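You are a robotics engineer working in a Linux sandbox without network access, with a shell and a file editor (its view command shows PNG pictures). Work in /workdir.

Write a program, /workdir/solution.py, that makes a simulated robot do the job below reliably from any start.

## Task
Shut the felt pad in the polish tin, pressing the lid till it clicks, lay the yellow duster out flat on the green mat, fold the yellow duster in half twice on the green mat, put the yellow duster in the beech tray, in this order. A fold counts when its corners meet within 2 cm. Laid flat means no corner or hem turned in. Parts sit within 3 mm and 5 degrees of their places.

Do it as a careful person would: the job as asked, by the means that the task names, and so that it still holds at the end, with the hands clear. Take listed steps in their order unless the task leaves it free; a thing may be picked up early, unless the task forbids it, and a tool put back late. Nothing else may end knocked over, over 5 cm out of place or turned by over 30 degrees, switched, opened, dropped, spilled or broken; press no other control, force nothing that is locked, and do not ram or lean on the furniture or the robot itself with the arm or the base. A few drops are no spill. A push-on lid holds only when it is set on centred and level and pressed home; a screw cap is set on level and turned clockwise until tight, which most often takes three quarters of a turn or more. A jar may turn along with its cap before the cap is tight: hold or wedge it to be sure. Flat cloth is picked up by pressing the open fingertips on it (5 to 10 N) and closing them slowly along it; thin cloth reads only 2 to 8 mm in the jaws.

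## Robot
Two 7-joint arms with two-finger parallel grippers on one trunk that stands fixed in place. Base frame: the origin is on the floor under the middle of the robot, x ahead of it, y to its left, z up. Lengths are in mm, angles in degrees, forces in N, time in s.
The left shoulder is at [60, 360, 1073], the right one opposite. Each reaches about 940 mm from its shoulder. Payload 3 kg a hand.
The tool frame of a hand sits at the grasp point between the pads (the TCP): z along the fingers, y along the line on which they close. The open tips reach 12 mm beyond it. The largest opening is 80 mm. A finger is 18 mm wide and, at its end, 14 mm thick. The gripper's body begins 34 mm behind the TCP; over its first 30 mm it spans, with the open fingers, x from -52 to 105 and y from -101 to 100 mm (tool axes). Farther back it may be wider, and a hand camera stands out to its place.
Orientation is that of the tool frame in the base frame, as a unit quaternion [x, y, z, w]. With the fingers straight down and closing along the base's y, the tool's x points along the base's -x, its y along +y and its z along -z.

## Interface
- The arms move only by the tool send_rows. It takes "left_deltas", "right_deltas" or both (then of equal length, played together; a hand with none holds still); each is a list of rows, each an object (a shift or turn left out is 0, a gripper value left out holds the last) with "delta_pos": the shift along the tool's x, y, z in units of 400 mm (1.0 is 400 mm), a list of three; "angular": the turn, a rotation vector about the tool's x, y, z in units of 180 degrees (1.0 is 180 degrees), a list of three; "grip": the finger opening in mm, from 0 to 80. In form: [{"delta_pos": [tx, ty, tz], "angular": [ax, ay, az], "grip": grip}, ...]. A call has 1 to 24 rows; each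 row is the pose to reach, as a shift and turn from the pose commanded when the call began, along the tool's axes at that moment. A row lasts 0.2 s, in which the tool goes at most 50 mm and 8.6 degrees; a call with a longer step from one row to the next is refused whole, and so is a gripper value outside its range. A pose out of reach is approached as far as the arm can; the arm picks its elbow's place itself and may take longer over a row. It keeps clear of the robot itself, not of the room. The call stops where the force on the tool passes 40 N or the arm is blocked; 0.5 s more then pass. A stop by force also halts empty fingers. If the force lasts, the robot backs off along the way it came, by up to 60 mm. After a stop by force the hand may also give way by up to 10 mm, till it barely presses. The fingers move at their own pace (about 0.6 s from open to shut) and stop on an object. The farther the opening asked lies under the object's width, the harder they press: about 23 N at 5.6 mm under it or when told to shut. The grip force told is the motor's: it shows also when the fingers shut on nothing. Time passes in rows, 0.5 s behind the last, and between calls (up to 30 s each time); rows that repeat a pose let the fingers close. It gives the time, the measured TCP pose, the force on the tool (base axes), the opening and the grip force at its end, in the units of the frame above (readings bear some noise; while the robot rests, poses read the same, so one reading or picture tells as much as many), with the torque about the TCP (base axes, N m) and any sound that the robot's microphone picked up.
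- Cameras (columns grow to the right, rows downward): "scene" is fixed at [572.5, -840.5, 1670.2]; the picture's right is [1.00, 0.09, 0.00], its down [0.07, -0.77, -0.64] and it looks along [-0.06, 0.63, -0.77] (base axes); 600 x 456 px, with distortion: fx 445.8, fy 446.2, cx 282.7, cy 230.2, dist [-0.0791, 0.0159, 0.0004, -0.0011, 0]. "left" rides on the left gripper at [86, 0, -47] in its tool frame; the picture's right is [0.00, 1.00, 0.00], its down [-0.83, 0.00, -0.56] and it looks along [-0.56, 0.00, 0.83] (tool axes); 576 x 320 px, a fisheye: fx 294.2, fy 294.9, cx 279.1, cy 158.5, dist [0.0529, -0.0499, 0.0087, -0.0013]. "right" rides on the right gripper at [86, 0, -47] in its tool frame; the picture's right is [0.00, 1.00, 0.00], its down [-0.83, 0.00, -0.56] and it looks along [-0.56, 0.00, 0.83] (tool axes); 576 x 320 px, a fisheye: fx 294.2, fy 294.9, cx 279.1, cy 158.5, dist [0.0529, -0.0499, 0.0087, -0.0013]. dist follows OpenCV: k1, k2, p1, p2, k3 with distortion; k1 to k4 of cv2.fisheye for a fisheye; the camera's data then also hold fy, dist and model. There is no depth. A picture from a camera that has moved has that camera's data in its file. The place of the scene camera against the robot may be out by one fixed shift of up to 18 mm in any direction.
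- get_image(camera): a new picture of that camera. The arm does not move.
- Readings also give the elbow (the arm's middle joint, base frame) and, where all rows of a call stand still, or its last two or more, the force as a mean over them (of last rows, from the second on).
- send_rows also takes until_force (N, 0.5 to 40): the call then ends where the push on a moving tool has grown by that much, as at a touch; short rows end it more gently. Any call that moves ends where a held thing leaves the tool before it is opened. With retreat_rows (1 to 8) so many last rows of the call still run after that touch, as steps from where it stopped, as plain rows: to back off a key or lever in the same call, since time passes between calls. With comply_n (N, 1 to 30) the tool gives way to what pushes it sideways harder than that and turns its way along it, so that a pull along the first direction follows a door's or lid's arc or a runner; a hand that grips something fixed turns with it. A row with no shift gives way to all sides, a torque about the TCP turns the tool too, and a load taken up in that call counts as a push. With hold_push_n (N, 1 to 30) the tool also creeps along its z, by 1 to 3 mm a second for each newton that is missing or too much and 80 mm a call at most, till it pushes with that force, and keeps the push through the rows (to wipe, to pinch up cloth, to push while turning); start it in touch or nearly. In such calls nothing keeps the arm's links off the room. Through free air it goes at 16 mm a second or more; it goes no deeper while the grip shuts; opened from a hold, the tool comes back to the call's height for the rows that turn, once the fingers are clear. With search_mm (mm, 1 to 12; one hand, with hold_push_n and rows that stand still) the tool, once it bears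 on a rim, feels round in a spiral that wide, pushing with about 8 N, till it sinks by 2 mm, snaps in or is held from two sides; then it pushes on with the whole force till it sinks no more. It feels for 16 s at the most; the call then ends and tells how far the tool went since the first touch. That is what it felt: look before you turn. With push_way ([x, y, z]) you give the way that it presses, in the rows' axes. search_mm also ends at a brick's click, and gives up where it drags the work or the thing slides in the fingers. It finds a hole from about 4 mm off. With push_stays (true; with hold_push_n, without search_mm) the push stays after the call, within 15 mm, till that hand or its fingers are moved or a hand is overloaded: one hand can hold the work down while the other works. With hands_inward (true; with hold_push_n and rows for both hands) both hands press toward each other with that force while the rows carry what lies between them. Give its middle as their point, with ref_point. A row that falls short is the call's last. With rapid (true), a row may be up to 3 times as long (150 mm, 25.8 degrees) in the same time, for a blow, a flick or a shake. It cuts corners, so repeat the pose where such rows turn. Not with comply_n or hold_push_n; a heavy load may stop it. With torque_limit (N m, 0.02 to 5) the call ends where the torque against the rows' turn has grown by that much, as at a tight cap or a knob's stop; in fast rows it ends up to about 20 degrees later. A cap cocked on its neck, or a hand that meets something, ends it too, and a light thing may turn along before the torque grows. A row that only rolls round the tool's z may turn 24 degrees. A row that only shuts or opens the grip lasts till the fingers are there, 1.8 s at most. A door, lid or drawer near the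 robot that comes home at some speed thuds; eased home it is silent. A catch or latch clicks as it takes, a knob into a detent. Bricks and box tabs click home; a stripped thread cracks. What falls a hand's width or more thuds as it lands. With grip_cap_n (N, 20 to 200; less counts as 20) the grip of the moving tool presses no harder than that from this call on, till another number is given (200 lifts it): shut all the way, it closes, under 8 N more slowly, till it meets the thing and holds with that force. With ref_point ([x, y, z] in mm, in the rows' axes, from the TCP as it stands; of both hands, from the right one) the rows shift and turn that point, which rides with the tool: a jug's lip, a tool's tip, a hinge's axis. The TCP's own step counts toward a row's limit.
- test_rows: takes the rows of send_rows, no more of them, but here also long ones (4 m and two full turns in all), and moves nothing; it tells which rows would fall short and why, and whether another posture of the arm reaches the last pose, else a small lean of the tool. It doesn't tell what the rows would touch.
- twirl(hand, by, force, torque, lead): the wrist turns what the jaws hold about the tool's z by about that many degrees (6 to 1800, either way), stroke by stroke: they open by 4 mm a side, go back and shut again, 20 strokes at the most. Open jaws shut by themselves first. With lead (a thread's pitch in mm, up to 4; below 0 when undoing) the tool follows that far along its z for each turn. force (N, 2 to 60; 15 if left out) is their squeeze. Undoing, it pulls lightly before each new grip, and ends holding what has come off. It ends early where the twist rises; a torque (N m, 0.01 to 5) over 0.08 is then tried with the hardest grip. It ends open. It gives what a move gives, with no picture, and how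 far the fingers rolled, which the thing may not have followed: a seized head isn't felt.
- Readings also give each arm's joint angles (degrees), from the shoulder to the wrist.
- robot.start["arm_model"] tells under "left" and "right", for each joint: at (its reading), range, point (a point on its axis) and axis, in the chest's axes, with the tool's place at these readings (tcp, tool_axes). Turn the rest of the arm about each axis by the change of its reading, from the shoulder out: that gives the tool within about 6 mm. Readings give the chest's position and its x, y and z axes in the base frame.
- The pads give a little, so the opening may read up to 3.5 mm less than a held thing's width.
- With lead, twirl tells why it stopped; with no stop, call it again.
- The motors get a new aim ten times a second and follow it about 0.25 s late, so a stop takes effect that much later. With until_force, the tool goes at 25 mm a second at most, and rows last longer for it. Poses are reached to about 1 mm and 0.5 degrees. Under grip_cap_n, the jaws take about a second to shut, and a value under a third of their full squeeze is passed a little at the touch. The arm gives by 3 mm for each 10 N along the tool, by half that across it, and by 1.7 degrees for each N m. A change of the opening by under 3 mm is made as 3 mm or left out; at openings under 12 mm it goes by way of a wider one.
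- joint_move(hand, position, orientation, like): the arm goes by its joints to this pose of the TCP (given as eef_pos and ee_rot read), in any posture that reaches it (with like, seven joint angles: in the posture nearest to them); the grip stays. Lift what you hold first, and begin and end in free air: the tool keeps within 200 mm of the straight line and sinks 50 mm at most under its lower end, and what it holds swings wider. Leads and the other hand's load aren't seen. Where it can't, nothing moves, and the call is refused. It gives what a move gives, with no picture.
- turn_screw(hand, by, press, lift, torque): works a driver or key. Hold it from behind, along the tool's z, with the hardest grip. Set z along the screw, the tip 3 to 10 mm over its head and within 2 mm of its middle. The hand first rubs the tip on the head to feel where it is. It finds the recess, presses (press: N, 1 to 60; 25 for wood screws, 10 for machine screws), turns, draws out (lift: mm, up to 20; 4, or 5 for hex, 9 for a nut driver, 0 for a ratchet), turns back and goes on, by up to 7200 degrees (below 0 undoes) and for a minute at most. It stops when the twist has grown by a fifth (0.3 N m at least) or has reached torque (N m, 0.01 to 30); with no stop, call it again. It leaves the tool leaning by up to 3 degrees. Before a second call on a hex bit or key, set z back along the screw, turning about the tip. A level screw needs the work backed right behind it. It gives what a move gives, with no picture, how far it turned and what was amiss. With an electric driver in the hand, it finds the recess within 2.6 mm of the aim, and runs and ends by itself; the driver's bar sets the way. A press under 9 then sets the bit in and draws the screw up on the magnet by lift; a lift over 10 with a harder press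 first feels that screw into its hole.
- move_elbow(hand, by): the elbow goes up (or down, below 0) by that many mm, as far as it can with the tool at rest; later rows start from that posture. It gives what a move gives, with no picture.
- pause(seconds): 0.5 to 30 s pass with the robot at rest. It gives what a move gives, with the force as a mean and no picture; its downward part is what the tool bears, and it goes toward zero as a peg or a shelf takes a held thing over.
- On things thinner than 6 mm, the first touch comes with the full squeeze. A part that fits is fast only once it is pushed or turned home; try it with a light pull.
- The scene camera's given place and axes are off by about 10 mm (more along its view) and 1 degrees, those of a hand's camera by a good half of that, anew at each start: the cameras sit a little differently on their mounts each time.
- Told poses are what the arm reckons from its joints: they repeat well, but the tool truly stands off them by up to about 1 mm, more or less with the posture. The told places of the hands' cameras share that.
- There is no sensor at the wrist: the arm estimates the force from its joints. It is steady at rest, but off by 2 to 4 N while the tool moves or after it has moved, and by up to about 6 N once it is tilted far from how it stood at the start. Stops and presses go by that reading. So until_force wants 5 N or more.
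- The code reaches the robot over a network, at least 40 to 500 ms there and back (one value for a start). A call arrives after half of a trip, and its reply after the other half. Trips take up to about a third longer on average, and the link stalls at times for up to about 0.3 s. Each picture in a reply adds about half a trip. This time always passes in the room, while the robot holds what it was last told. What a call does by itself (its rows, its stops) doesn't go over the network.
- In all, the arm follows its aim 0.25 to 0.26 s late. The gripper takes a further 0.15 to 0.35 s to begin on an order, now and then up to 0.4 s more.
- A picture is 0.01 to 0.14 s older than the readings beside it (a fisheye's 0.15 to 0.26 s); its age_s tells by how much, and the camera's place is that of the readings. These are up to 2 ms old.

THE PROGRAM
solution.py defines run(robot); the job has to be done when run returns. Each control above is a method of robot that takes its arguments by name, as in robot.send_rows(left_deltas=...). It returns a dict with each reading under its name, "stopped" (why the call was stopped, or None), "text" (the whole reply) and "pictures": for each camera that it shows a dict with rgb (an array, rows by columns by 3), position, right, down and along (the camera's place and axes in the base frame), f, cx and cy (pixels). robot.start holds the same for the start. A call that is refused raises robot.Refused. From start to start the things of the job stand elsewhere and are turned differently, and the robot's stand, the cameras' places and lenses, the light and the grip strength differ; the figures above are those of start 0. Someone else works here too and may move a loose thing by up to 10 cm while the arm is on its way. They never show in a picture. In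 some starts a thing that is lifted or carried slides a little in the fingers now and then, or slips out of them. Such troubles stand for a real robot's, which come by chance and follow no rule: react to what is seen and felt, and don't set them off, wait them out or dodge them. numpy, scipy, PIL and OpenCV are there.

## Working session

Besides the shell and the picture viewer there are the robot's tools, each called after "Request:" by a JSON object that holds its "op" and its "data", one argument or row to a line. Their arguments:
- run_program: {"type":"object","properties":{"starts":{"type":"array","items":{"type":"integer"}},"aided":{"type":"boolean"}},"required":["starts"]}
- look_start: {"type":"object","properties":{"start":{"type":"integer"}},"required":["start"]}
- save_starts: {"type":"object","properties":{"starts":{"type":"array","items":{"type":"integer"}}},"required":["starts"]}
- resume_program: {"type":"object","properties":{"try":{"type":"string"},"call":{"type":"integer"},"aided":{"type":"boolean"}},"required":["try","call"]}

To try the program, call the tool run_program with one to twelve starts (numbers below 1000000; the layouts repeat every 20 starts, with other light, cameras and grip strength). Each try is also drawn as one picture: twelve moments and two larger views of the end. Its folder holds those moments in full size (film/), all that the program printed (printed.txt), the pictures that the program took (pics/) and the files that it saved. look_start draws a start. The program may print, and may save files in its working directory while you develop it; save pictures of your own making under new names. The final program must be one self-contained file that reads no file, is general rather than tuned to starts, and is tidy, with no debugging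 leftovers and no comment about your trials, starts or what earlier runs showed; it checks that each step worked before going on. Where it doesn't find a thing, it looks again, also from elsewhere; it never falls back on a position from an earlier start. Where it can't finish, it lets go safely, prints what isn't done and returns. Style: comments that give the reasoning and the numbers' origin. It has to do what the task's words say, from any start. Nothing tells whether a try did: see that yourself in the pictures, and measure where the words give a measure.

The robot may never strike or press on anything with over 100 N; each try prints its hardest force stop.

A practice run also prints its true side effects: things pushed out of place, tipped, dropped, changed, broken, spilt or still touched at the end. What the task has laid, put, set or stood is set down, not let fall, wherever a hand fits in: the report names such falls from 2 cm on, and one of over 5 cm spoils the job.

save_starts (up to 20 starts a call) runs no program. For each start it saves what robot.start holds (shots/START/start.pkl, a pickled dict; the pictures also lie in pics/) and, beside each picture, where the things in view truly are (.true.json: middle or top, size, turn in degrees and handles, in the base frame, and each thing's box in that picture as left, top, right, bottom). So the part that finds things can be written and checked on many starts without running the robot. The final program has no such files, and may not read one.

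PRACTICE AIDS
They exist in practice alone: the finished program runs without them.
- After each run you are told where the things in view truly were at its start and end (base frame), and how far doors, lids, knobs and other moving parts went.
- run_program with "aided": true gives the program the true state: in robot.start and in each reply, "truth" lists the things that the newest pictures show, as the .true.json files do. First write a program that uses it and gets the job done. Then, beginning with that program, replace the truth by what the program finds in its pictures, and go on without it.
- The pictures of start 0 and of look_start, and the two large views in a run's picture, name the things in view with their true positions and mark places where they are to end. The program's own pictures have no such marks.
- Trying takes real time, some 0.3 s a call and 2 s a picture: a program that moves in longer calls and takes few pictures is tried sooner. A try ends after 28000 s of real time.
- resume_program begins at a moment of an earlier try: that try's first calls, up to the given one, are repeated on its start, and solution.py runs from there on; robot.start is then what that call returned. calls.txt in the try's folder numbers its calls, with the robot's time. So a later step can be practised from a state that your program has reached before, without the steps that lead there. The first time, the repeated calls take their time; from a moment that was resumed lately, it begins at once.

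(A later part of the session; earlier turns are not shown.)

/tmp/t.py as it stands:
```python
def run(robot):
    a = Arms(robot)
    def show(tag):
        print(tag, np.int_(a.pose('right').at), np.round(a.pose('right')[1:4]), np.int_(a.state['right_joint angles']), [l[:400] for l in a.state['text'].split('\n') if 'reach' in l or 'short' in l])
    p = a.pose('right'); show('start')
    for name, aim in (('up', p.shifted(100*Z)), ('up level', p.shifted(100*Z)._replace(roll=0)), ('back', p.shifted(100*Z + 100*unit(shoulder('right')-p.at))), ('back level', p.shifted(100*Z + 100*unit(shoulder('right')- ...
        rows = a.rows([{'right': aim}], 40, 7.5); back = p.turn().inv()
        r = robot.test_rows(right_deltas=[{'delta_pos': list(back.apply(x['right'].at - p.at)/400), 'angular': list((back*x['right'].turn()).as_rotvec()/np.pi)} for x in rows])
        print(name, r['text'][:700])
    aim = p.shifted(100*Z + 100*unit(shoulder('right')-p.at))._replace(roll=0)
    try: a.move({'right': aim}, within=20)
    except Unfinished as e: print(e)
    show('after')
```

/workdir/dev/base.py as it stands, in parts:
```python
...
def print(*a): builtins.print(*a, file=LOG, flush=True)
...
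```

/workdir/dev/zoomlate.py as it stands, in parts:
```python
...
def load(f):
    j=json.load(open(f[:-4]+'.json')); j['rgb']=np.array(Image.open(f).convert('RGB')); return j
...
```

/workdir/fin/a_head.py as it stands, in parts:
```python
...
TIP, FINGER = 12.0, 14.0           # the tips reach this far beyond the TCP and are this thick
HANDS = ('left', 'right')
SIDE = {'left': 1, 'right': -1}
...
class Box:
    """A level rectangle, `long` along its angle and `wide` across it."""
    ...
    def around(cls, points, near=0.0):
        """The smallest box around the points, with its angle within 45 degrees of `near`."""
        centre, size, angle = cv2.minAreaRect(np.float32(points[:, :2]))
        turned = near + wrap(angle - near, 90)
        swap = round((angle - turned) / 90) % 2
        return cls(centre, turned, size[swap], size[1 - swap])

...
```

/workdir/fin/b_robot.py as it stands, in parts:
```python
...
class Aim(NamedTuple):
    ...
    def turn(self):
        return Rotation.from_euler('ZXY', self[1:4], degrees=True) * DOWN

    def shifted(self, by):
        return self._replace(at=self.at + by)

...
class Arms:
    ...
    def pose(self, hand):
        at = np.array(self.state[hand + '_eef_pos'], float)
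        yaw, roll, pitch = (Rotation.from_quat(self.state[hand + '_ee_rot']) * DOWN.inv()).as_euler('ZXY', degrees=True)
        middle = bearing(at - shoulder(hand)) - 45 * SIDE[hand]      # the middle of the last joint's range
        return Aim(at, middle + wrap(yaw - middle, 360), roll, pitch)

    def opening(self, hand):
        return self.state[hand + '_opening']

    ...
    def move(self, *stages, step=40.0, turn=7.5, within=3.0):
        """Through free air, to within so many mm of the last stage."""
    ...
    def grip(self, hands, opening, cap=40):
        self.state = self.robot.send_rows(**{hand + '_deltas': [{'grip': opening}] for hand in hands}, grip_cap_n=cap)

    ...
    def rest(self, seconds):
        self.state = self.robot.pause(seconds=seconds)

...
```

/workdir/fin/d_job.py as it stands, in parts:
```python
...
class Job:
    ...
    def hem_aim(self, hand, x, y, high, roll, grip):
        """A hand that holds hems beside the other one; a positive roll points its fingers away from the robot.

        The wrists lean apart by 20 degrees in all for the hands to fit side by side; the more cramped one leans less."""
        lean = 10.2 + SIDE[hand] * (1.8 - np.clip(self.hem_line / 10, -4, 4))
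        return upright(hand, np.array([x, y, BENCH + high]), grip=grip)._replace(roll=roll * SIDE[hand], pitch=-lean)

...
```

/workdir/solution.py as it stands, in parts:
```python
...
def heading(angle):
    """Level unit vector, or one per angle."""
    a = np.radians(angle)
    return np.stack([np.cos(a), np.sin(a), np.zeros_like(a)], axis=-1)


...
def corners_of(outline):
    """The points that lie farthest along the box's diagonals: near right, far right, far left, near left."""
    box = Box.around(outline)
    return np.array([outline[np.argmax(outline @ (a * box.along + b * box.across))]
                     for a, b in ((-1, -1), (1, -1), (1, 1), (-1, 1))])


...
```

View /workdir/viz/a.png

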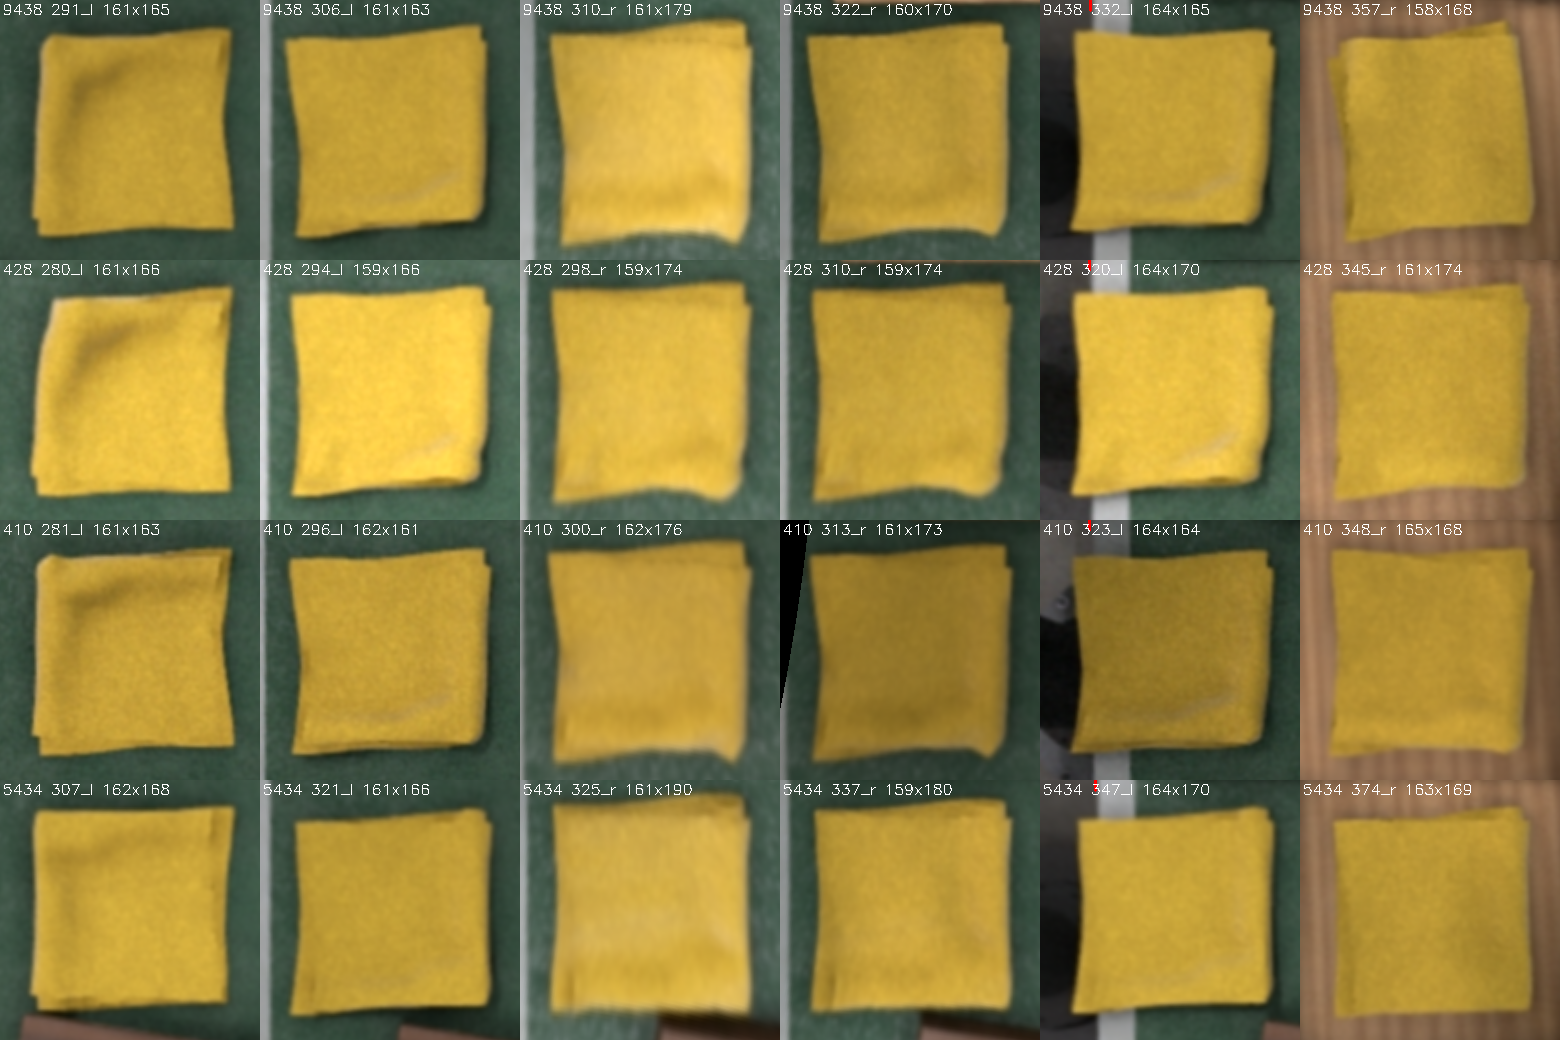

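```bash
cd /workdir && cat dev/f1.sh; echo; cat dev/state.py; ls -t dev/*.py | head -20; cat dev/ed.py
```

```text
# sh dev/f1.sh TASKFILE : build a solution that resumes from the flat duster
cd /workdir; sh dev/mk.sh fin/a_head.py fin/b_robot.py fin/c_vision.py fin/d_job.py dev/shim.py dev/var.py
python - "$1" <<'P'
import sys
open('solution.py','a').write(f"\nSTATES = pickle.loads({open('dev/f1.pk','rb').read()!r})\n"+open(sys.argv[1]).read())
P

"""python dev/state.py RUN:START:CALL:HIGH ... : job state at that picture of an unaided try -> dev/f1.pk (keyed by time)"""
import sys,glob,json,os,pickle,numpy as np
from PIL import Image
exec(open('/workdir/final_v100.py').read())
def load(f):
    j=json.load(open(f[:-4]+'.json')); j['rgb']=np.array(Image.open(f).convert('RGB')); return j
S=pickle.load(open('/workdir/dev/f1.pk','rb'))
for a in sys.argv[1:]:
    r,s,c,high=a.split(':'); d=f'/workdir/runs/{r}_start{s}'
    fs=[f for f in sorted(glob.glob(d+'/pics/*.png')) if not os.path.basename(f).startswith('000')]
    calls=[l.split()[:2] for l in open(d+'/calls.txt') if 'get_image' in l]
    hand=lambda f:f[:-4].split('_')[-1]
    white={hand(f):bench_white(load(f)['rgb']) for f in fs[:2]}
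    pics=[(hand(f),Picture(load(f),white[hand(f)],np.zeros(6))) for f in fs[:12]]
    mount,mat,miss=calibrate(pics,find_mat([p for _,p in pics[:2]],550*X,450))
    edge=find_bench_edge([p for _,p in pics],mat)
    pic=lambda f:Picture(load(f),white[hand(f)],mount[hand(f)])
    board=next(b for b in (find_board(pic(f),mat.centre+[40,240,0]) for f in fs[12:] if hand(f)=='left') if b is not None)
    lane=mat.centre+np.clip(board.corners()[:,1].min()-mat.centre[1]-175,-30,15)*Y
    k=[x[0] for x in calls].index(c); o=find_duster(pic(fs[k]),flat(load(fs[k])['position'])+0*X,float(high))
    S[float(calls[k][1])]=dict(white=white,mount=mount,mat=('Box',mat.__dict__),edge=edge,lane=lane,outline=o,hem_line=np.clip(20,lane[1]-25,min(lane[1]+85,mat.centre[1]+115)))
    print(f'{r}_start{s} call {calls[k]}',lane.round(),round(edge,1),np.int_(corners_of(o)[:,:2]).tolist())
pickle.dump(S,open('/workdir/dev/f1.pk','wb'))
dev/zoomlate.py
dev/slips.py
dev/sp.py
dev/all.py
dev/sf.py
dev/held.py
dev/state.py
dev/late.py
dev/flatv.py
dev/lr.py
dev/f1s.py
dev/st2.py
dev/st.py
dev/hk.py
dev/pk.py
dev/q.py
dev/shim.py
dev/see.py
dev/audit.py
dev/t40.py
def sub(f,a,b,n=1):
    s=open(f).read(); assert s.count(a)>=1,(f,a); assert n==0 or s.count(a)==n,(a,s.count(a)); open(f,'w').write(s.replace(a,b))
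A_='/workdir/fin/a_head.py'; B='/workdir/fin/b_robot.py'; V='/workdir/fin/c_vision.py'; J='/workdir/fin/d_job.py'
```

```bash
cd /workdir && cat dev/shim.py dev/var.py; ls -t dev/ | head -30; for f in $(ls -t dev/*.txt dev/task* 2>/dev/null | head -3); do echo "## $f"; cat $f; done; python dev/state.py 129:9438:290:6
```

```text
# ---- development shim: records pictures, truth and calls
import pickle, builtins, sys, traceback
_LOG = open('log.txt', 'w')
def log(*a): builtins.print(*a, file=_LOG, flush=True)
np.set_printoptions(precision=1, suppress=True, linewidth=170)
def _where():
    fs = [f for f in traceback.extract_stack()[:-2] if f.filename.endswith('solution.py') or 'solution' in f.filename]
    return [f.name for f in fs if f.name not in ('run', '_run', 'shot', 'look', 'play', 'move', 'feel', 'grip', 'lift', 'call', '<module>', 'attempt', 'persist', 'view', 'search', 'step', 'finder', '<lambda>', '<listcomp>', '<dictcomp>', '<genexpr>', '_move', '_play', '_survey')]
def _plain(v): return ('Box', v.__dict__) if isinstance(v, Box) else [_plain(x) for x in v] if isinstance(v, list) else v
class Spy:
    def __init__(s, r): s.r, s.start, s.Refused, s.n, s.k, s.truth = r, r.start, r.Refused, 0, 0, {}; s.note(r.start)
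    def note(s, out):
        for t in out.get('truth') or []: s.truth[t['name'] + ('T' if 'top' in t else '')] = t
    def __getattr__(s, name):
        def call(**kw):
            out = getattr(s.r, name)(**kw); s.k += 1; s.note(out); w = _where()
            if name == 'get_image':
                s.n += 1; tag = '-'.join(w[-2:]) or 'x'
                pickle.dump((out['pictures'][kw['camera']], out.get('truth')), open(f'p{s.n:02d}_{tag}.pkl', 'wb'))
                d = s.truth.get('yellow duster')
                try: pickle.dump({k: _plain(v) for k, v in JOB.__dict__.items() if k not in ('arms', 'held') and not callable(v)}, open(f's{s.n:02d}.pk', 'wb'))
                except Exception as e: log('nostate', e)
                log(f'#{s.k} PIC p{s.n:02d}_{tag}', kw['camera'], d and (np.int_(d['own_corners']).tolist(), d['lies_open'], d['top_z']))
            elif name == 'send_rows':
                hs = [h for h in HANDS if h + '_deltas' in kw]
                log(f"#{s.k} t={out['time']} {'/'.join(w[-2:])} n={len(kw[hs[0] + '_deltas'])}", {k: v for k, v in kw.items() if 'deltas' not in k} or '',
                    *[f"{h[0]} {out[h + '_eef_pos']} F{np.int_(np.round(out[h + '_contact_force'])).tolist()} o{out[h + '_opening']}" + (f" q{np.int_(out[h + '_joint angles']).tolist()}") for h in hs],
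                    out['stopped'] or '', out.get('heard') or '', [l[:150] for l in out['text'].split('\n') if 'reach' in l or 'short' in l] or '')
            elif name == 'joint_move': log(f"#{s.k} joint_move", kw['hand'], np.int_(out[kw['hand'] + '_joint angles']).tolist())
            return out
        return call
_init = Job.__init__
def _keep(self, robot):
    global JOB
    JOB = self; _init(self, robot)
Job.__init__ = _keep
_run = run
def run(robot):
    global SPY
    SPY = Spy(robot); _run(SPY)

def _boxed(v): return Box(v[1]['centre'], v[1]['angle'], v[1]['long'], v[1]['wide']) if isinstance(v, tuple) else [_boxed(x) for x in v] if isinstance(v, list) else v
def _resumed(robot):
    global SPY
    SPY = Spy(robot); job = Job(SPY)
    state = STATES[min(STATES, key=lambda t: abs(t - robot.start['time']))]
    for k, v in state.items(): setattr(job, k, _boxed(v))
    if job.hem_line is None and job.lane is not None: job.hem_line = np.clip(20, job.lane[1] - 25, min(job.lane[1] + 85, job.mat.centre[1] + 115))
    try: TASK(job)
    except Unfinished as trouble: print('Unfinished:', trouble)
run = _resumed
zoomlate.py
slips.py
sp.pk
sp.py
all.py
sf.pk
sf.py
held.py
f1.pk
state.py
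late.py
lr4.sh
kv.sh
flatv.py
lr.py
f1.sh
f1s.py
st2.py
st.pk
st.py
hk.py
pk.py
q.py
shim.py
see.py
audit.py
t40.py
seq.sh
res.py
var_pinch.py
129_start9438 call ['290', '475.4'] [587. -37.   0.] 347.6 [[335, -60], [491, -56], [476, 93], [329, 101]]
```

```bash
cd /workdir && cat > dev/t_tray.py <<'E'
def peek(job, tag, hands=()):
    out = SPY.r.get_image(camera='scene')
    d = [t for t in out.get('truth') or [] if t['name'] == 'yellow duster']
    print(tag, [job.arms.opening(h) for h in HANDS], [np.int_(job.arms.pose(h).at).tolist() for h in HANDS], d and np.int_(d[0]['own_corners']).tolist())
    for h in hands: SPY.r.get_image(camera=h)
def TASK(self):
    box = Box.around(self.outline)
    ys = {'left': box.centre[1] + 47, 'right': box.centre[1] - 58}
    def hs(x, z, opening=76, grip=None, roll=20):
        aims = {}
        for hand, y in ys.items():
            aim = self.hem_aim(hand, self.edge + x, y, z, roll, opening if grip is None else grip)
            aims[hand] = aim.shifted(aim.turn().apply([0, SIDE[hand] * opening / 2, -TIP]))
        return aims
    peek(self, 'gripped', HANDS)
    self.arms.move(hs(9, 11, 4, 0), hs(28, 48, 4, 0), hs(92, 100, 4, 0, 10), step=12, within=10)
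    peek(self, 'lifted', HANDS)
    middle = box.centre[1]
    def stage(x, y, high, roll=0, grip=0):
        return {hand: self.hem_aim(hand, x, y + ys[hand] - middle + 1.5 * SIDE[hand], high, roll, grip) for hand in HANDS}
    x, y = max(self.edge + 155, 470) + 30, self.hem_line - 230
    self.arms.move(stage(self.edge + 100, middle, 160), stage(self.edge + 130, middle, 210), stage(x + 95, y, 210), step=20, within=10)
    peek(self, 'over', HANDS)
    self.arms.move(stage(x + 95, y, 162), stage(x + 62, y, 140), stage(x + 16, y, 95, 10),
                   stage(x - 25, y, 50, 20), stage(x - 47, y, 30, 20), step=12, within=10)
    peek(self, 'down', HANDS)
    self.arms.move(stage(x - 52, y, 34, 20, 24), stage(x - 62, y, 50, 20, 34), stage(x - 55, y, 80, 10, 34), step=10, within=10)
    peek(self, 'released', HANDS)
E
sh dev/f1.sh dev/t_tray.py
```

```text
(no output)
```

Request:
{"op": "resume_program", "data": {
  "try": "129_start9438",
  "call": 304,
  "aided": true
}}

```text
start 9438: the program ran to its end; ended at 523 s after 19 calls; force stops 0; side effects: none; picture: runs/130_start9438/film.png
truly, at the start (base frame, mm): polish tin middle [766.0, -279.0, 760.0], turned -110.0 degrees; felt pad middle [866.0, -290.0, 749.0], turned 103.0 degrees; red tin lid middle [770.0, -467.0, 748.0], turned -6.0 degrees; yellow duster middle [572.0, 242.0, 764.0], its own corners [[452.0, 181.0, 761.0], [408.0, 244.0, 743.0], [694.0, 308.0, 773.0], [744.0, 237.0, 761.0]], 37% lying open; green mat top [588.0, -50.0, 740.0], turned -90.0 degrees; beech tray top [537.0, -312.0, 746.0], turned -89.0 degrees; beech tray middle [537.0, -312.0, 753.0], turned -89.0 degrees; polished walnut board middle [618.0, 251.0, 750.0], turned -80.0 degrees;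 raised ash panel middle [613.0, 435.0, 808.0], turned -90.0 degrees; oak end rail middle [468.0, 410.0, 750.0], turned -91.0 degrees; raised ash panel middle [683.0, 435.0, 808.0], turned -90.0 degrees
truly, at the end (base frame, mm): polish tin middle [766.0, -279.0, 760.0], turned -109.0 degrees; red tin lid middle [766.0, -279.0, 778.0], turned 0.0 degrees; yellow duster middle [537.0, -213.0, 751.0], its own corners [[467.0, -293.0, 751.0], [461.0, -291.0, 750.0], [464.0, -286.0, 749.0], [467.0, -279.0, 747.0]], 27% lying open; green mat top [588.0, -50.0, 740.0], turned -90.0 degrees; beech tray top [533.0, -210.0, 746.0], turned -90.0 degrees; beech tray middle [533.0, -210.0, 753.0], turned -90.0 degrees; polished walnut board middle [618.0, 251.0, 750.0], turned -80.0 degrees
gripped [5.5, 6.2] [[354, 70, 763], [354, -38, 764]] [[355, -59, 769], [352, -58, 775], [352, -54, 766], [354, -47, 761]]
lifted [5.0, 4.8] [[439, 69, 850], [439, -39, 849]] [[441, -59, 854], [439, -58, 860], [439, -54, 852], [439, -47, 846]]
over [5.0, 4.8] [[627, -161, 948], [627, -268, 950]] [[629, -289, 954], [629, -288, 961], [627, -284, 953], [627, -277, 947]]
down [5.0, 4.3] [[486, -161, 770], [486, -270, 773]] [[487, -292, 778], [484, -290, 783], [485, -286, 775], [487, -279, 770]]
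released [34.2, 34.3] [[477, -161, 819], [477, -269, 816]] [[467, -293, 751], [461, -291, 750], [464, -286, 749], [467, -279, 747]]
```

```bash
cd /workdir && cat > dev/t_peek.py <<'E'
def TASK(job):
    out = SPY.r.get_image(camera='scene')
    d = [t for t in out.get('truth') or [] if t['name'] == 'yellow duster']
    print([job.arms.opening(h) for h in HANDS], [np.int_(job.arms.pose(h).at).tolist() for h in HANDS], d and np.int_(d[0]['own_corners']).tolist())
    for h in HANDS: SPY.r.get_image(camera=h)
E
sh dev/f1.sh dev/t_peek.py; cat dev/sp.py | head -40
```

```text
"""python dev/sp.py RUN ... : outlines of the pleated strip on the mat -> dev/sp.pk"""
import sys,glob,json,os,cv2,pickle,numpy as np
from PIL import Image
from multiprocessing import Pool
exec(open('/workdir/final_v100.py').read())
def load(f):
    j=json.load(open(f[:-4]+'.json')); j['rgb']=np.array(Image.open(f).convert('RGB')); return j
def one(d):
    try:
        fs=[f for f in sorted(glob.glob(d+'/pics/*.png')) if not os.path.basename(f).startswith('000')]
        hand=lambda f:f[:-4].split('_')[-1]
        white={hand(f):bench_white(load(f)['rgb']) for f in fs[:2]}
        pics=[(hand(f),Picture(load(f),white[hand(f)],np.zeros(6))) for f in fs[:12]]
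        mount,mat,miss=calibrate(pics,find_mat([p for _,p in pics[:2]],550*X,450))
        out=[]
        for f in fs[22:]:
            j=load(f)
            if j['position'][2]<1050: continue
            p=Picture(j,white[hand(f)],mount[hand(f)]); o=find_duster(p,mat.centre,6)
            if o is None or not p.in_plain_view(o+(BENCH+6)*Z): continue
            b=Box.around(o)
            if b.centre[1]>mat.centre[1]+80: continue
            if min(b.long,b.wide)>180: break
            t=np.uint8(np.clip(np.nan_to_num(p.colour(plane(b.centre,185,BENCH+6,1.0)[:370,:370]))*1.3,0,255))
            out.append((o,t,b.centre))
        return d,(mat.centre,out)
    except Exception as e: print(d,repr(e))
    return d,None
if __name__=='__main__':
    S=pickle.load(open('/workdir/dev/sp.pk','rb')) if os.path.exists('/workdir/dev/sp.pk') else {}
    ds=[d for r in sys.argv[1:] for d in sorted(glob.glob(f'/workdir/runs/{r}_start*')) if d not in S]
    S.update({d:v for d,v in Pool(2).map(one,ds) if v}); pickle.dump(S,open('/workdir/dev/sp.pk','wb')); print(len(S))
```

Request:
{"op": "resume_program", "data": {
  "try": "129_start9438",
  "call": 308,
  "aided": true
}}

```text
start 9438: the program ran to its end; ended at 518 s after 3 calls; force stops 0; side effects: none; picture: runs/131_start9438/film.png
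truly, at the start (base frame, mm): polish tin middle [766.0, -279.0, 760.0], turned -110.0 degrees; felt pad middle [866.0, -290.0, 749.0], turned 103.0 degrees; red tin lid middle [770.0, -467.0, 748.0], turned -6.0 degrees; yellow duster middle [572.0, 242.0, 764.0], its own corners [[452.0, 181.0, 761.0], [408.0, 244.0, 743.0], [694.0, 308.0, 773.0], [744.0, 237.0, 761.0]], 37% lying open; green mat top [588.0, -50.0, 740.0], turned -90.0 degrees; beech tray top [537.0, -312.0, 746.0], turned -89.0 degrees; beech tray middle [537.0, -312.0, 753.0], turned -89.0 degrees; polished walnut board middle [618.0, 251.0, 750.0], turned -80.0 degrees; raised ash panel middle [613.0, 435.0, 808.0], turned -90.0 degrees; oak end rail middle [468.0, 410.0, 750.0], turned -91.0 degrees; raised ash panel middle [683.0, 435.0, 808.0], turned -90.0 degrees
truly, at the end (base frame, mm): polish tin middle [766.0, -279.0, 760.0], turned -109.0 degrees; red tin lid middle [766.0, -279.0, 778.0], turned 0.0 degrees; yellow duster middle [530.0, -216.0, 752.0], its own corners [[463.0, -286.0, 751.0], [457.0, -285.0, 748.0], [463.0, -284.0, 748.0], [447.0, -272.0, 747.0]], 26% lying open; green mat top [588.0, -50.0, 740.0], turned -90.0 degrees; beech tray top [533.0, -210.0, 746.0], turned -90.0 degrees; beech tray middle [533.0, -210.0, 753.0], turned -90.0 degrees; polished walnut board middle [618.0, 251.0, 750.0], turned -80.0 degrees
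[34.0, 34.2] [[476, -161, 819], [476, -269, 817]] [[463, -286, 751], [457, -285, 748], [463, -284, 748], [447, -272, 747]]
```

Request:
{"op": "resume_program", "data": {
  "try": "129_start9438",
  "call": 309,
  "aided": true
}}

```text
start 9438: the program ran to its end; ended at 520 s after 3 calls; force stops 0; side effects: none; picture: runs/132_start9438/film.png
truly, at the start (base frame, mm): polish tin middle [766.0, -279.0, 760.0], turned -110.0 degrees; felt pad middle [866.0, -290.0, 749.0], turned 103.0 degrees; red tin lid middle [770.0, -467.0, 748.0], turned -6.0 degrees; yellow duster middle [572.0, 242.0, 764.0], its own corners [[452.0, 181.0, 761.0], [408.0, 244.0, 743.0], [694.0, 308.0, 773.0], [744.0, 237.0, 761.0]], 37% lying open; green mat top [588.0, -50.0, 740.0], turned -90.0 degrees; beech tray top [537.0, -312.0, 746.0], turned -89.0 degrees; beech tray middle [537.0, -312.0, 753.0], turned -89.0 degrees; polished walnut board middle [618.0, 251.0, 750.0], turned -80.0 degrees; raised ash panel middle [613.0, 435.0, 808.0], turned -90.0 degrees; oak end rail middle [468.0, 410.0, 750.0], turned -91.0 degrees; raised ash panel middle [683.0, 435.0, 808.0], turned -90.0 degrees
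truly, at the end (base frame, mm): polish tin middle [766.0, -279.0, 760.0], turned -109.0 degrees; red tin lid middle [766.0, -279.0, 778.0], turned 0.0 degrees; yellow duster middle [530.0, -216.0, 752.0], its own corners [[463.0, -286.0, 751.0], [457.0, -285.0, 748.0], [463.0, -284.0, 748.0], [447.0, -272.0, 747.0]], 26% lying open; green mat top [588.0, -50.0, 740.0], turned -90.0 degrees; beech tray top [533.0, -210.0, 746.0], turned -90.0 degrees; beech tray middle [533.0, -210.0, 753.0], turned -90.0 degrees; polished walnut board middle [618.0, 251.0, 750.0], turned -80.0 degrees
[34.0, 34.2] [[571, -122, 900], [571, -229, 899]] [[463, -286, 751], [457, -285, 748], [463, -284, 748], [447, -272, 747]]
```

```bash
cd /workdir && cp final_v127.py solution.py && python dev/sf.py 127 128 129
```

```text
(no output)
```

```bash
cd /workdir && cat > dev/t_rel.py <<'E'
def peek(job, tag):
    out = SPY.r.get_image(camera='scene')
    d = [t for t in out.get('truth') or [] if t['name'] == 'yellow duster']
    print(tag, [job.arms.opening(h) for h in HANDS], d and (np.int_(d[0]['own_corners']).tolist(), d[0]['middle']))
def TASK(self):
    p = {h: self.arms.pose(h) for h in HANDS}
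    def stage(dx, high, roll, grip):
        return {h: self.hem_aim(h, p[h].at[0] + dx, p[h].at[1], high, roll, grip) for h in HANDS}
    peek(self, 'down')
    if MODE == 'rest':
        self.arms.grip(HANDS, 12)
        peek(self, 'open')
    if MODE == 'late':
        self.arms.move(stage(-5, 34, 20, 0), stage(-10, 42, 20, 0), stage(-15, 50, 20, 34), stage(-8, 80, 10, 34), step=10, within=10)
    else:
        self.arms.move(stage(-5, 34, 20, 24), stage(-15, 50, 20, 34), stage(-8, 80, 10, 34), step=10, within=10)
    peek(self, 'released')
E
(echo "MODE='rest'"; cat dev/t_rel.py) > /tmp/t.py; sh dev/f1.sh /tmp/t.py
```

```text
(no output)
```

Request:
{"op": "resume_program", "data": {
  "try": "129_start9438",
  "call": 307,
  "aided": true
}}

```text
start 9438: the program crashed; ended at 515 s after 1 calls; force stops 0; side effects: pk cloth is still touched; picture: runs/133_start9438/film.png
truly, at the start (base frame, mm): polish tin middle [766.0, -279.0, 760.0], turned -110.0 degrees; felt pad middle [866.0, -290.0, 749.0], turned 103.0 degrees; red tin lid middle [770.0, -467.0, 748.0], turned -6.0 degrees; yellow duster middle [572.0, 242.0, 764.0], its own corners [[452.0, 181.0, 761.0], [408.0, 244.0, 743.0], [694.0, 308.0, 773.0], [744.0, 237.0, 761.0]], 37% lying open; green mat top [588.0, -50.0, 740.0], turned -90.0 degrees; beech tray top [537.0, -312.0, 746.0], turned -89.0 degrees; beech tray middle [537.0, -312.0, 753.0], turned -89.0 degrees; polished walnut board middle [618.0, 251.0, 750.0], turned -80.0 degrees; raised ash panel middle [613.0, 435.0, 808.0], turned -90.0 degrees; oak end rail middle [468.0, 410.0, 750.0], turned -91.0 degrees; raised ash panel middle [683.0, 435.0, 808.0], turned -90.0 degrees
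truly, at the end (base frame, mm): polish tin middle [766.0, -279.0, 760.0], turned -109.0 degrees; red tin lid middle [766.0, -279.0, 778.0], turned 0.0 degrees; yellow duster middle [533.0, -216.0, 755.0], its own corners [[486.0, -291.0, 777.0], [483.0, -290.0, 782.0], [485.0, -286.0, 774.0], [486.0, -279.0, 769.0]], 21% lying open; green mat top [588.0, -50.0, 740.0], turned -90.0 degrees; beech tray top [533.0, -210.0, 746.0], turned -90.0 degrees; beech tray middle [533.0, -210.0, 753.0], turned -90.0 degrees; polished walnut board middle [618.0, 251.0, 750.0], turned -80.0 degrees
Traceback (most recent call last):
  File "solution.py", line 1451, in _resumed
    try: TASK(job)
         ~~~~^^^^^
  File "solution.py", line 1465, in TASK
    peek(self, 'down')
    ~~~~^^^^^^^^^^^^^^
  File "solution.py", line 1460, in peek
    print(tag, [job.arms.opening(h) for h in HANDS], d and (np.int_(d[0]['own_corners']).tolist(), d[0]['middle']))
                                                                                                   ~~~~^^^^^^^^^^
KeyError: 'middle'
```

```bash
cd /workdir && (echo "MODE='late'"; cat dev/t_rel.py) > /tmp/t.py; sh dev/f1.sh /tmp/t.py
```

```text
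(no output)
```

Request:
{"op": "resume_program", "data": {
  "try": "129_start9438",
  "call": 307,
  "aided": true
}}

```text
start 9438: the program crashed; ended at 515 s after 1 calls; force stops 0; side effects: pk cloth is still touched; picture: runs/134_start9438/film.png
truly, at the start (base frame, mm): polish tin middle [766.0, -279.0, 760.0], turned -110.0 degrees; felt pad middle [866.0, -290.0, 749.0], turned 103.0 degrees; red tin lid middle [770.0, -467.0, 748.0], turned -6.0 degrees; yellow duster middle [572.0, 242.0, 764.0], its own corners [[452.0, 181.0, 761.0], [408.0, 244.0, 743.0], [694.0, 308.0, 773.0], [744.0, 237.0, 761.0]], 37% lying open; green mat top [588.0, -50.0, 740.0], turned -90.0 degrees; beech tray top [537.0, -312.0, 746.0], turned -89.0 degrees; beech tray middle [537.0, -312.0, 753.0], turned -89.0 degrees; polished walnut board middle [618.0, 251.0, 750.0], turned -80.0 degrees; raised ash panel middle [613.0, 435.0, 808.0], turned -90.0 degrees; oak end rail middle [468.0, 410.0, 750.0], turned -91.0 degrees; raised ash panel middle [683.0, 435.0, 808.0], turned -90.0 degrees
truly, at the end (base frame, mm): polish tin middle [766.0, -279.0, 760.0], turned -109.0 degrees; red tin lid middle [766.0, -279.0, 778.0], turned 0.0 degrees; yellow duster middle [533.0, -216.0, 755.0], its own corners [[486.0, -291.0, 777.0], [483.0, -290.0, 782.0], [485.0, -286.0, 774.0], [486.0, -279.0, 769.0]], 21% lying open; green mat top [588.0, -50.0, 740.0], turned -90.0 degrees; beech tray top [533.0, -210.0, 746.0], turned -90.0 degrees; beech tray middle [533.0, -210.0, 753.0], turned -90.0 degrees; polished walnut board middle [618.0, 251.0, 750.0], turned -80.0 degrees
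Traceback (most recent call last):
  File "solution.py", line 1451, in _resumed
    try: TASK(job)
         ~~~~^^^^^
  File "solution.py", line 1465, in TASK
    peek(self, 'down')
    ~~~~^^^^^^^^^^^^^^
  File "solution.py", line 1460, in peek
    print(tag, [job.arms.opening(h) for h in HANDS], d and (np.int_(d[0]['own_corners']).tolist(), d[0]['middle']))
                                                                                                   ~~~~^^^^^^^^^^
KeyError: 'middle'
```

```bash
cd /workdir && cp final_v127.py solution.py && cat > dev/skewfit.py <<'E'
import pickle,numpy as np
exec(open('/workdir/final_v127.py').read())
S=pickle.load(open('/workdir/dev/sf.pk','rb'))
# true end corners (top .. bottom) and the tray's turn
T={'128_start420':([[365,-464],[361,-462],[364,-469],[366,-461]],-89),'128_start421':([[368,-409],[361,-409],[365,-413],[366,-405]],-77),
'128_start422':([[399,-365],[396,-365],[396,-369],[397,-365]],-80),'128_start423':([[434,-486],[428,-483],[432,-488],[432,-484]],-93),
'128_start424':([[522,-414],[516,-414],[519,-418],[520,-411]],-69),'128_start426':([[441,-391],[438,-390],[436,-395],[439,-388]],-94),
'128_start427':([[384,-414],[380,-413],[380,-417],[380,-410]],-82),'128_start428':([[387,-288],[384,-286],[384,-279],[390,-273]],-101),
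'128_start439':([[368,-253],[364,-252],[363,-255],[365,-247]],-94),'128_start449':([[474,-446],[469,-448],[469,-451],[471,-443]],-72),
'128_start459':([[367,-253],[361,-251],[362,-253],[364,-244]],-94),'128_start469':([[470,-450],[465,-449],[466,-452],[468,-444]],-72),
'129_start1430':([[331,-381],[325,-378],[325,-381],[327,-375]],-89),'129_start2431':([[373,-461],[369,-461],[368,-463],[369,-457]],-90),
'129_start3432':([[417,-332],[412,-331],[412,-334],[414,-327]],-92),'129_start4433':([[517,-336],[512,-335],[511,-337],[514,-331]],-90),
'129_start5434':([[422,-469],[421,-467],[419,-469],[421,-465]],-88),'129_start6435':([[369,-368],[362,-367],[364,-371],[367,-365]],-101),
'129_start7436':([[372,-306],[369,-304],[367,-304],[370,-299]],-99),'129_start8437':([[433,-193],[428,-189],[431,-189],[433,-182]],-108),
'129_start9438':([[467,-293],[461,-291],[464,-286],[467,-279]],-90),'129_start10440':([[364,-468],[360,-468],[357,-468],[361,-461]],-89),
'129_start11441':([[371,-413],[367,-414],[366,-416],[365,-410]],-76),'129_start12442':([[402,-371],[399,-371],[396,-372],[399,-368]],-80)}
R=[]
for k,(c,t) in T.items():
    edge,a,b=S['/workdir/runs/'+k][:3]
    c=np.array(c,float); v=heading(t+180.0)[:2]; u=heading(t+90.0)[:2]
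    off=c[:2].mean(0)-c[2:].mean(0)
    box=Box.around(a); cs=corners_of(a); yl=box.centre[1]+58
    R.append([off@v,off@u,cs[3][1]-yl,cs[2][1]-yl,box.angle,box.centre[1],edge]); print(k[9:],np.round(R[-1],1), np.round((c-c[3])@v,0))
R=np.array(R); print(R.mean(0).round(1),R.std(0).round(1)); print(np.corrcoef(R.T)[0].round(2))
E
python dev/skewfit.py
```

```text
420 [  2.   -2.   16.6  15.1  -0.3   8.6 298.7] [-3. -1. -8.  0.]
421 [ 2.00e-01 -1.00e+00  1.19e+01  1.64e+01  6.00e-01  2.13e+01  2.49e+02] [-4. -3. -8.  0.]
422 [  1.8   1.3   8.   18.5   1.1  20.6 297.6] [-0.  0. -4.  0.]
423 [  1.4  -1.1   9.   15.    0.8 -45.2 298.3] [-2.  1. -4.  0.]
424 [ 6.000e-01 -3.000e-01  1.140e+01  1.890e+01  3.000e-01 -4.600e+01
  3.481e+02] [-4. -1. -6.  0.]
426 [  1.1   1.9  12.9  18.9   0.3 -40.5 297.5] [-3. -2. -7.  0.]
427 [ -0.3   2.   11.8  17.8   0.   18.7 298.1] [-5. -3. -7.  0.]
428 [-11.1   0.6  15.1  15.1  -0.3  29.4 298.7] [-15. -14.  -7.   0.]
439 [ -1.4   2.1  12.9  17.4   0.3  20.  298.4] [-6. -5. -8.  0.]
449 [-5.000e-01  1.400e+00  1.290e+01  1.740e+01  3.000e-01 -3.890e+01
  3.486e+02] [-4. -4. -7.  0.]
459 [ -3.4   1.2  14.8  14.8   0.   20.1 297.9] [-9. -7. -9.  0.]
469 [-1.600e+00  0.000e+00  1.280e+01  1.730e+01  3.000e-01 -4.310e+01
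  3.486e+02] [-6. -4. -7.  0.]
1430 [ -1.5   2.    9.5  15.5   0.   19.9 247.9] [-6. -3. -6.  0.]
2431 [ -1.    2.5  13.3  17.8   0.6  18.9 298.6] [-4. -4. -6.  0.]
3432 [ -0.9   1.5  11.7  16.2   0.   19.8 348.3] [-5. -4. -7.  0.]
4433 [ -1.5   2.    9.8  17.3   0.8  21.1 348.4] [-5. -4. -6.  0.]
5434 [-1.100e+00  1.500e+00  1.360e+01  1.810e+01  3.000e-01  4.500e+00
  3.484e+02] [-4. -2. -4.  0.]
6435 [ 5.00e-01 -1.00e-01  1.06e+01  1.81e+01  9.00e-01 -4.31e+01  2.49e+02] [-3. -3. -6.  0.]
7436 [ -3.1   2.5   8.8  19.3   0.7  21.1 298.3] [-7. -5. -5.  0.]
8437 [-5.700e+00  3.000e-01  1.620e+01  1.770e+01  6.000e-01  4.210e+01
  3.479e+02] [-10.  -8.  -7.   0.]
9438 [-9.500e+00 -1.500e+00  1.880e+01  1.430e+01 -3.000e-01  1.930e+01
  3.476e+02] [-14. -12.  -7.   0.]
10440 [ -3.6   2.9   9.5  15.5   0.6  11.1 298.2] [-7. -7. -7.  0.]
11441 [ -1.3   3.3  10.6  16.6   0.3  20.1 247.4] [-4. -4. -6.  0.]
12442 [ -1.5   2.8  13.1  19.1   1.1  19.  297.9] [-3. -3. -3.  0.]
[ -1.7   1.1  12.3  17.    0.4   4.1 306.6] [ 3.1  1.4  2.6  1.5  0.4 27.9 34.3]
[ 1.    0.02 -0.51  0.4   0.41 -0.46 -0.21]
```

```bash
cd /workdir && sed -i "s/d and (np.int_(d\[0\]\['own_corners'\]).tolist(), d\[0\]\['middle'\])/d and np.int_(d[0]['own_corners']).tolist()/" dev/t_rel.py && grep -n print dev/t_rel.py && (echo "MODE='rest'"; cat dev/t_rel.py) > /tmp/t.py; sh dev/f1.sh /tmp/t.py
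```

```text
4:    print(tag, [job.arms.opening(h) for h in HANDS], d and np.int_(d[0]['own_corners']).tolist())
```

Request:
{"op": "resume_program", "data": {
  "try": "129_start9438",
  "call": 307,
  "aided": true
}}

```text
start 9438: the program ran to its end; ended at 521 s after 5 calls; force stops 0; side effects: none; picture: runs/135_start9438/film.png
truly, at the start (base frame, mm): polish tin middle [766.0, -279.0, 760.0], turned -110.0 degrees; felt pad middle [866.0, -290.0, 749.0], turned 103.0 degrees; red tin lid middle [770.0, -467.0, 748.0], turned -6.0 degrees; yellow duster middle [572.0, 242.0, 764.0], its own corners [[452.0, 181.0, 761.0], [408.0, 244.0, 743.0], [694.0, 308.0, 773.0], [744.0, 237.0, 761.0]], 37% lying open; green mat top [588.0, -50.0, 740.0], turned -90.0 degrees; beech tray top [537.0, -312.0, 746.0], turned -89.0 degrees; beech tray middle [537.0, -312.0, 753.0], turned -89.0 degrees; polished walnut board middle [618.0, 251.0, 750.0], turned -80.0 degrees; raised ash panel middle [613.0, 435.0, 808.0], turned -90.0 degrees; oak end rail middle [468.0, 410.0, 750.0], turned -91.0 degrees; raised ash panel middle [683.0, 435.0, 808.0], turned -90.0 degrees
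truly, at the end (base frame, mm): polish tin middle [766.0, -279.0, 760.0], turned -109.0 degrees; red tin lid middle [766.0, -279.0, 778.0], turned 0.0 degrees; yellow duster middle [530.0, -216.0, 752.0], its own corners [[464.0, -287.0, 754.0], [458.0, -285.0, 748.0], [461.0, -283.0, 748.0], [447.0, -272.0, 747.0]], 26% lying open; green mat top [588.0, -50.0, 740.0], turned -90.0 degrees; beech tray top [533.0, -210.0, 746.0], turned -90.0 degrees; beech tray middle [533.0, -210.0, 753.0], turned -90.0 degrees; polished walnut board middle [618.0, 251.0, 750.0], turned -80.0 degrees
down [5.0, 4.2] [[486, -291, 777], [483, -290, 782], [485, -286, 774], [486, -279, 769]]
open [12.0, 12.0] [[480, -289, 787], [478, -287, 790], [479, -283, 782], [481, -277, 773]]
released [34.0, 34.2] [[464, -287, 754], [458, -285, 748], [461, -283, 748], [447, -272, 747]]
```

```bash
cd /workdir && (echo "MODE='late'"; cat dev/t_rel.py) > /tmp/t.py; sh dev/f1.sh /tmp/t.py
```

```text
(no output)
```

Request:
{"op": "resume_program", "data": {
  "try": "129_start9438",
  "call": 307,
  "aided": true
}}

```text
start 9438: the program ran to its end; ended at 518 s after 3 calls; force stops 0; side effects: none; picture: runs/136_start9438/film.png
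truly, at the start (base frame, mm): polish tin middle [766.0, -279.0, 760.0], turned -110.0 degrees; felt pad middle [866.0, -290.0, 749.0], turned 103.0 degrees; red tin lid middle [770.0, -467.0, 748.0], turned -6.0 degrees; yellow duster middle [572.0, 242.0, 764.0], its own corners [[452.0, 181.0, 761.0], [408.0, 244.0, 743.0], [694.0, 308.0, 773.0], [744.0, 237.0, 761.0]], 37% lying open; green mat top [588.0, -50.0, 740.0], turned -90.0 degrees; beech tray top [537.0, -312.0, 746.0], turned -89.0 degrees; beech tray middle [537.0, -312.0, 753.0], turned -89.0 degrees; polished walnut board middle [618.0, 251.0, 750.0], turned -80.0 degrees; raised ash panel middle [613.0, 435.0, 808.0], turned -90.0 degrees; oak end rail middle [468.0, 410.0, 750.0], turned -91.0 degrees; raised ash panel middle [683.0, 435.0, 808.0], turned -90.0 degrees
truly, at the end (base frame, mm): polish tin middle [766.0, -279.0, 760.0], turned -109.0 degrees; red tin lid middle [766.0, -279.0, 778.0], turned 0.0 degrees; yellow duster middle [516.0, -215.0, 751.0], its own corners [[443.0, -286.0, 752.0], [435.0, -282.0, 750.0], [426.0, -274.0, 749.0], [434.0, -274.0, 747.0]], 26% lying open; green mat top [588.0, -50.0, 740.0], turned -90.0 degrees; beech tray top [533.0, -210.0, 746.0], turned -90.0 degrees; beech tray middle [533.0, -210.0, 753.0], turned -90.0 degrees; polished walnut board middle [618.0, 251.0, 750.0], turned -80.0 degrees
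down [5.0, 4.2] [[486, -291, 777], [483, -290, 782], [485, -286, 774], [486, -279, 769]]
released [34.0, 34.2] [[443, -286, 752], [435, -282, 750], [426, -274, 749], [434, -274, 747]]
```

```bash
cd /workdir && cp final_v127.py solution.py
```

```text
(no output)
```

```bash
cd /workdir && cat > dev/t_low.py <<'E'
def peek(job, tag, hands=()):
    out = SPY.r.get_image(camera='scene')
    d = [t for t in out.get('truth') or [] if t['name'] == 'yellow duster']
    print(tag, [job.arms.opening(h) for h in HANDS], d and np.int_(d[0]['own_corners']).tolist())
    for h in hands: SPY.r.get_image(camera=h)
def TASK(self):
    p = {h: self.arms.pose(h) for h in HANDS}
    print([np.round(p[h].at, 1).tolist() for h in HANDS])
    x = (p['left'].at[0] + p['right'].at[0]) / 2 - 95
    def stage(x, high, roll=0, grip=0):
        return {h: self.hem_aim(h, x, p[h].at[1], high, roll, grip) for h in HANDS}
    if REST: self.arms.rest(REST)
    self.arms.move(stage(x + 95, 162), stage(x + 62, 140), stage(x + 16, 95, 10),
                   stage(x - 25, 50, 20), stage(x - 47 - DRAG, 30, 20), step=12, within=10)
    peek(self, 'down', HANDS)
    x -= DRAG
    self.arms.move(stage(x - 52, 34, 20, 24), stage(x - 62, 50, 20, 34), stage(x - 55, 80, 10, 34), step=10, within=10)
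    peek(self, 'released', HANDS)
E
(echo "REST,DRAG=2,0"; cat dev/t_low.py) > /tmp/t.py; sh dev/f1.sh /tmp/t.py
```

```text
(no output)
```

Request:
{"op": "resume_program", "data": {
  "try": "129_start9438",
  "call": 305,
  "aided": true
}}

```text
start 9438: the program ran to its end; ended at 517 s after 9 calls; force stops 0; side effects: pk cloth on the floor; picture: runs/137_start9438/film.png
truly, at the start (base frame, mm): polish tin middle [766.0, -279.0, 760.0], turned -110.0 degrees; felt pad middle [866.0, -290.0, 749.0], turned 103.0 degrees; red tin lid middle [770.0, -467.0, 748.0], turned -6.0 degrees; yellow duster middle [572.0, 242.0, 764.0], its own corners [[452.0, 181.0, 761.0], [408.0, 244.0, 743.0], [694.0, 308.0, 773.0], [744.0, 237.0, 761.0]], 37% lying open; green mat top [588.0, -50.0, 740.0], turned -90.0 degrees; beech tray top [537.0, -312.0, 746.0], turned -89.0 degrees; beech tray middle [537.0, -312.0, 753.0], turned -89.0 degrees; polished walnut board middle [618.0, 251.0, 750.0], turned -80.0 degrees; raised ash panel middle [613.0, 435.0, 808.0], turned -90.0 degrees; oak end rail middle [468.0, 410.0, 750.0], turned -91.0 degrees; raised ash panel middle [683.0, 435.0, 808.0], turned -90.0 degrees
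truly, at the end (base frame, mm): polish tin middle [766.0, -279.0, 760.0], turned -109.0 degrees; red tin lid middle [766.0, -279.0, 778.0], turned 0.0 degrees; yellow duster middle [374.0, 11.0, 16.0], its own corners [[388.0, -37.0, 1.0], [407.0, -19.0, 1.0], [424.0, -25.0, 11.0], [412.0, -40.0, 1.0]], 23% lying open; green mat top [588.0, -50.0, 740.0], turned -90.0 degrees; beech tray top [533.0, -210.0, 746.0], turned -90.0 degrees; beech tray middle [533.0, -210.0, 753.0], turned -90.0 degrees; polished walnut board middle [618.0, 251.0, 750.0], turned -80.0 degrees; oak end rail middle [468.0, 410.0, 750.0], turned -91.0 degrees
[[439.6, 70.2, 851.6], [440.7, -38.1, 849.7]]
down [5.0, 4.1] [[298, -59, 774], [295, -57, 780], [297, -54, 772], [298, -46, 766]]
released [34.0, 34.2] [[388, -37, 1], [407, -19, 1], [424, -25, 11], [412, -40, 1]]
```

```bash
cd /workdir && cp final_v127.py solution.py; ls runs/137_start9438/pics runs/130_start9438/pics; cat runs/130_start9438/calls.txt | tail -20 | tr '\n' ';'
```

```text
runs/130_start9438/pics:
349_scene.json
349_scene.png
350_left.json
350_left.png
351_right.json
351_right.png
353_scene.json
353_scene.png
354_left.json
354_left.png
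355_right.json
355_right.png
357_scene.json
357_scene.png
358_left.json
358_left.png
359_right.json
359_right.png
361_scene.json
361_scene.png
362_left.json
362_left.png
363_right.json
363_right.png
365_scene.json
365_scene.png
366_left.json
366_left.png
367_right.json
367_right.png

runs/137_start9438/pics:
353_scene.json
353_scene.png
354_left.json
354_left.png
355_right.json
355_right.png
357_scene.json
357_scene.png
358_left.json
358_left.png
359_right.json
359_right.png
304 501.2 s send_rows;305 501.4 s get_image;306 501.8 s get_image;307 502.1 s get_image;308 505.6 s send_rows;309 505.9 s get_image;310 506.2 s get_image;311 506.5 s get_image;312 511.4 s send_rows;313 511.6 s get_image;314 512.0 s get_image;315 512.3 s get_image;316 518.6 s send_rows;317 518.9 s get_image;318 519.2 s get_image;319 519.6 s get_image;320 521.8 s send_rows;321 522.0 s get_image;322 522.4 s get_image;323 522.7 s get_image;
```

```bash
cd /workdir && (echo "REST,DRAG=2,0"; cat dev/t_low.py) > /tmp/t.py; sh dev/f1.sh /tmp/t.py
```

```text
(no output)
```

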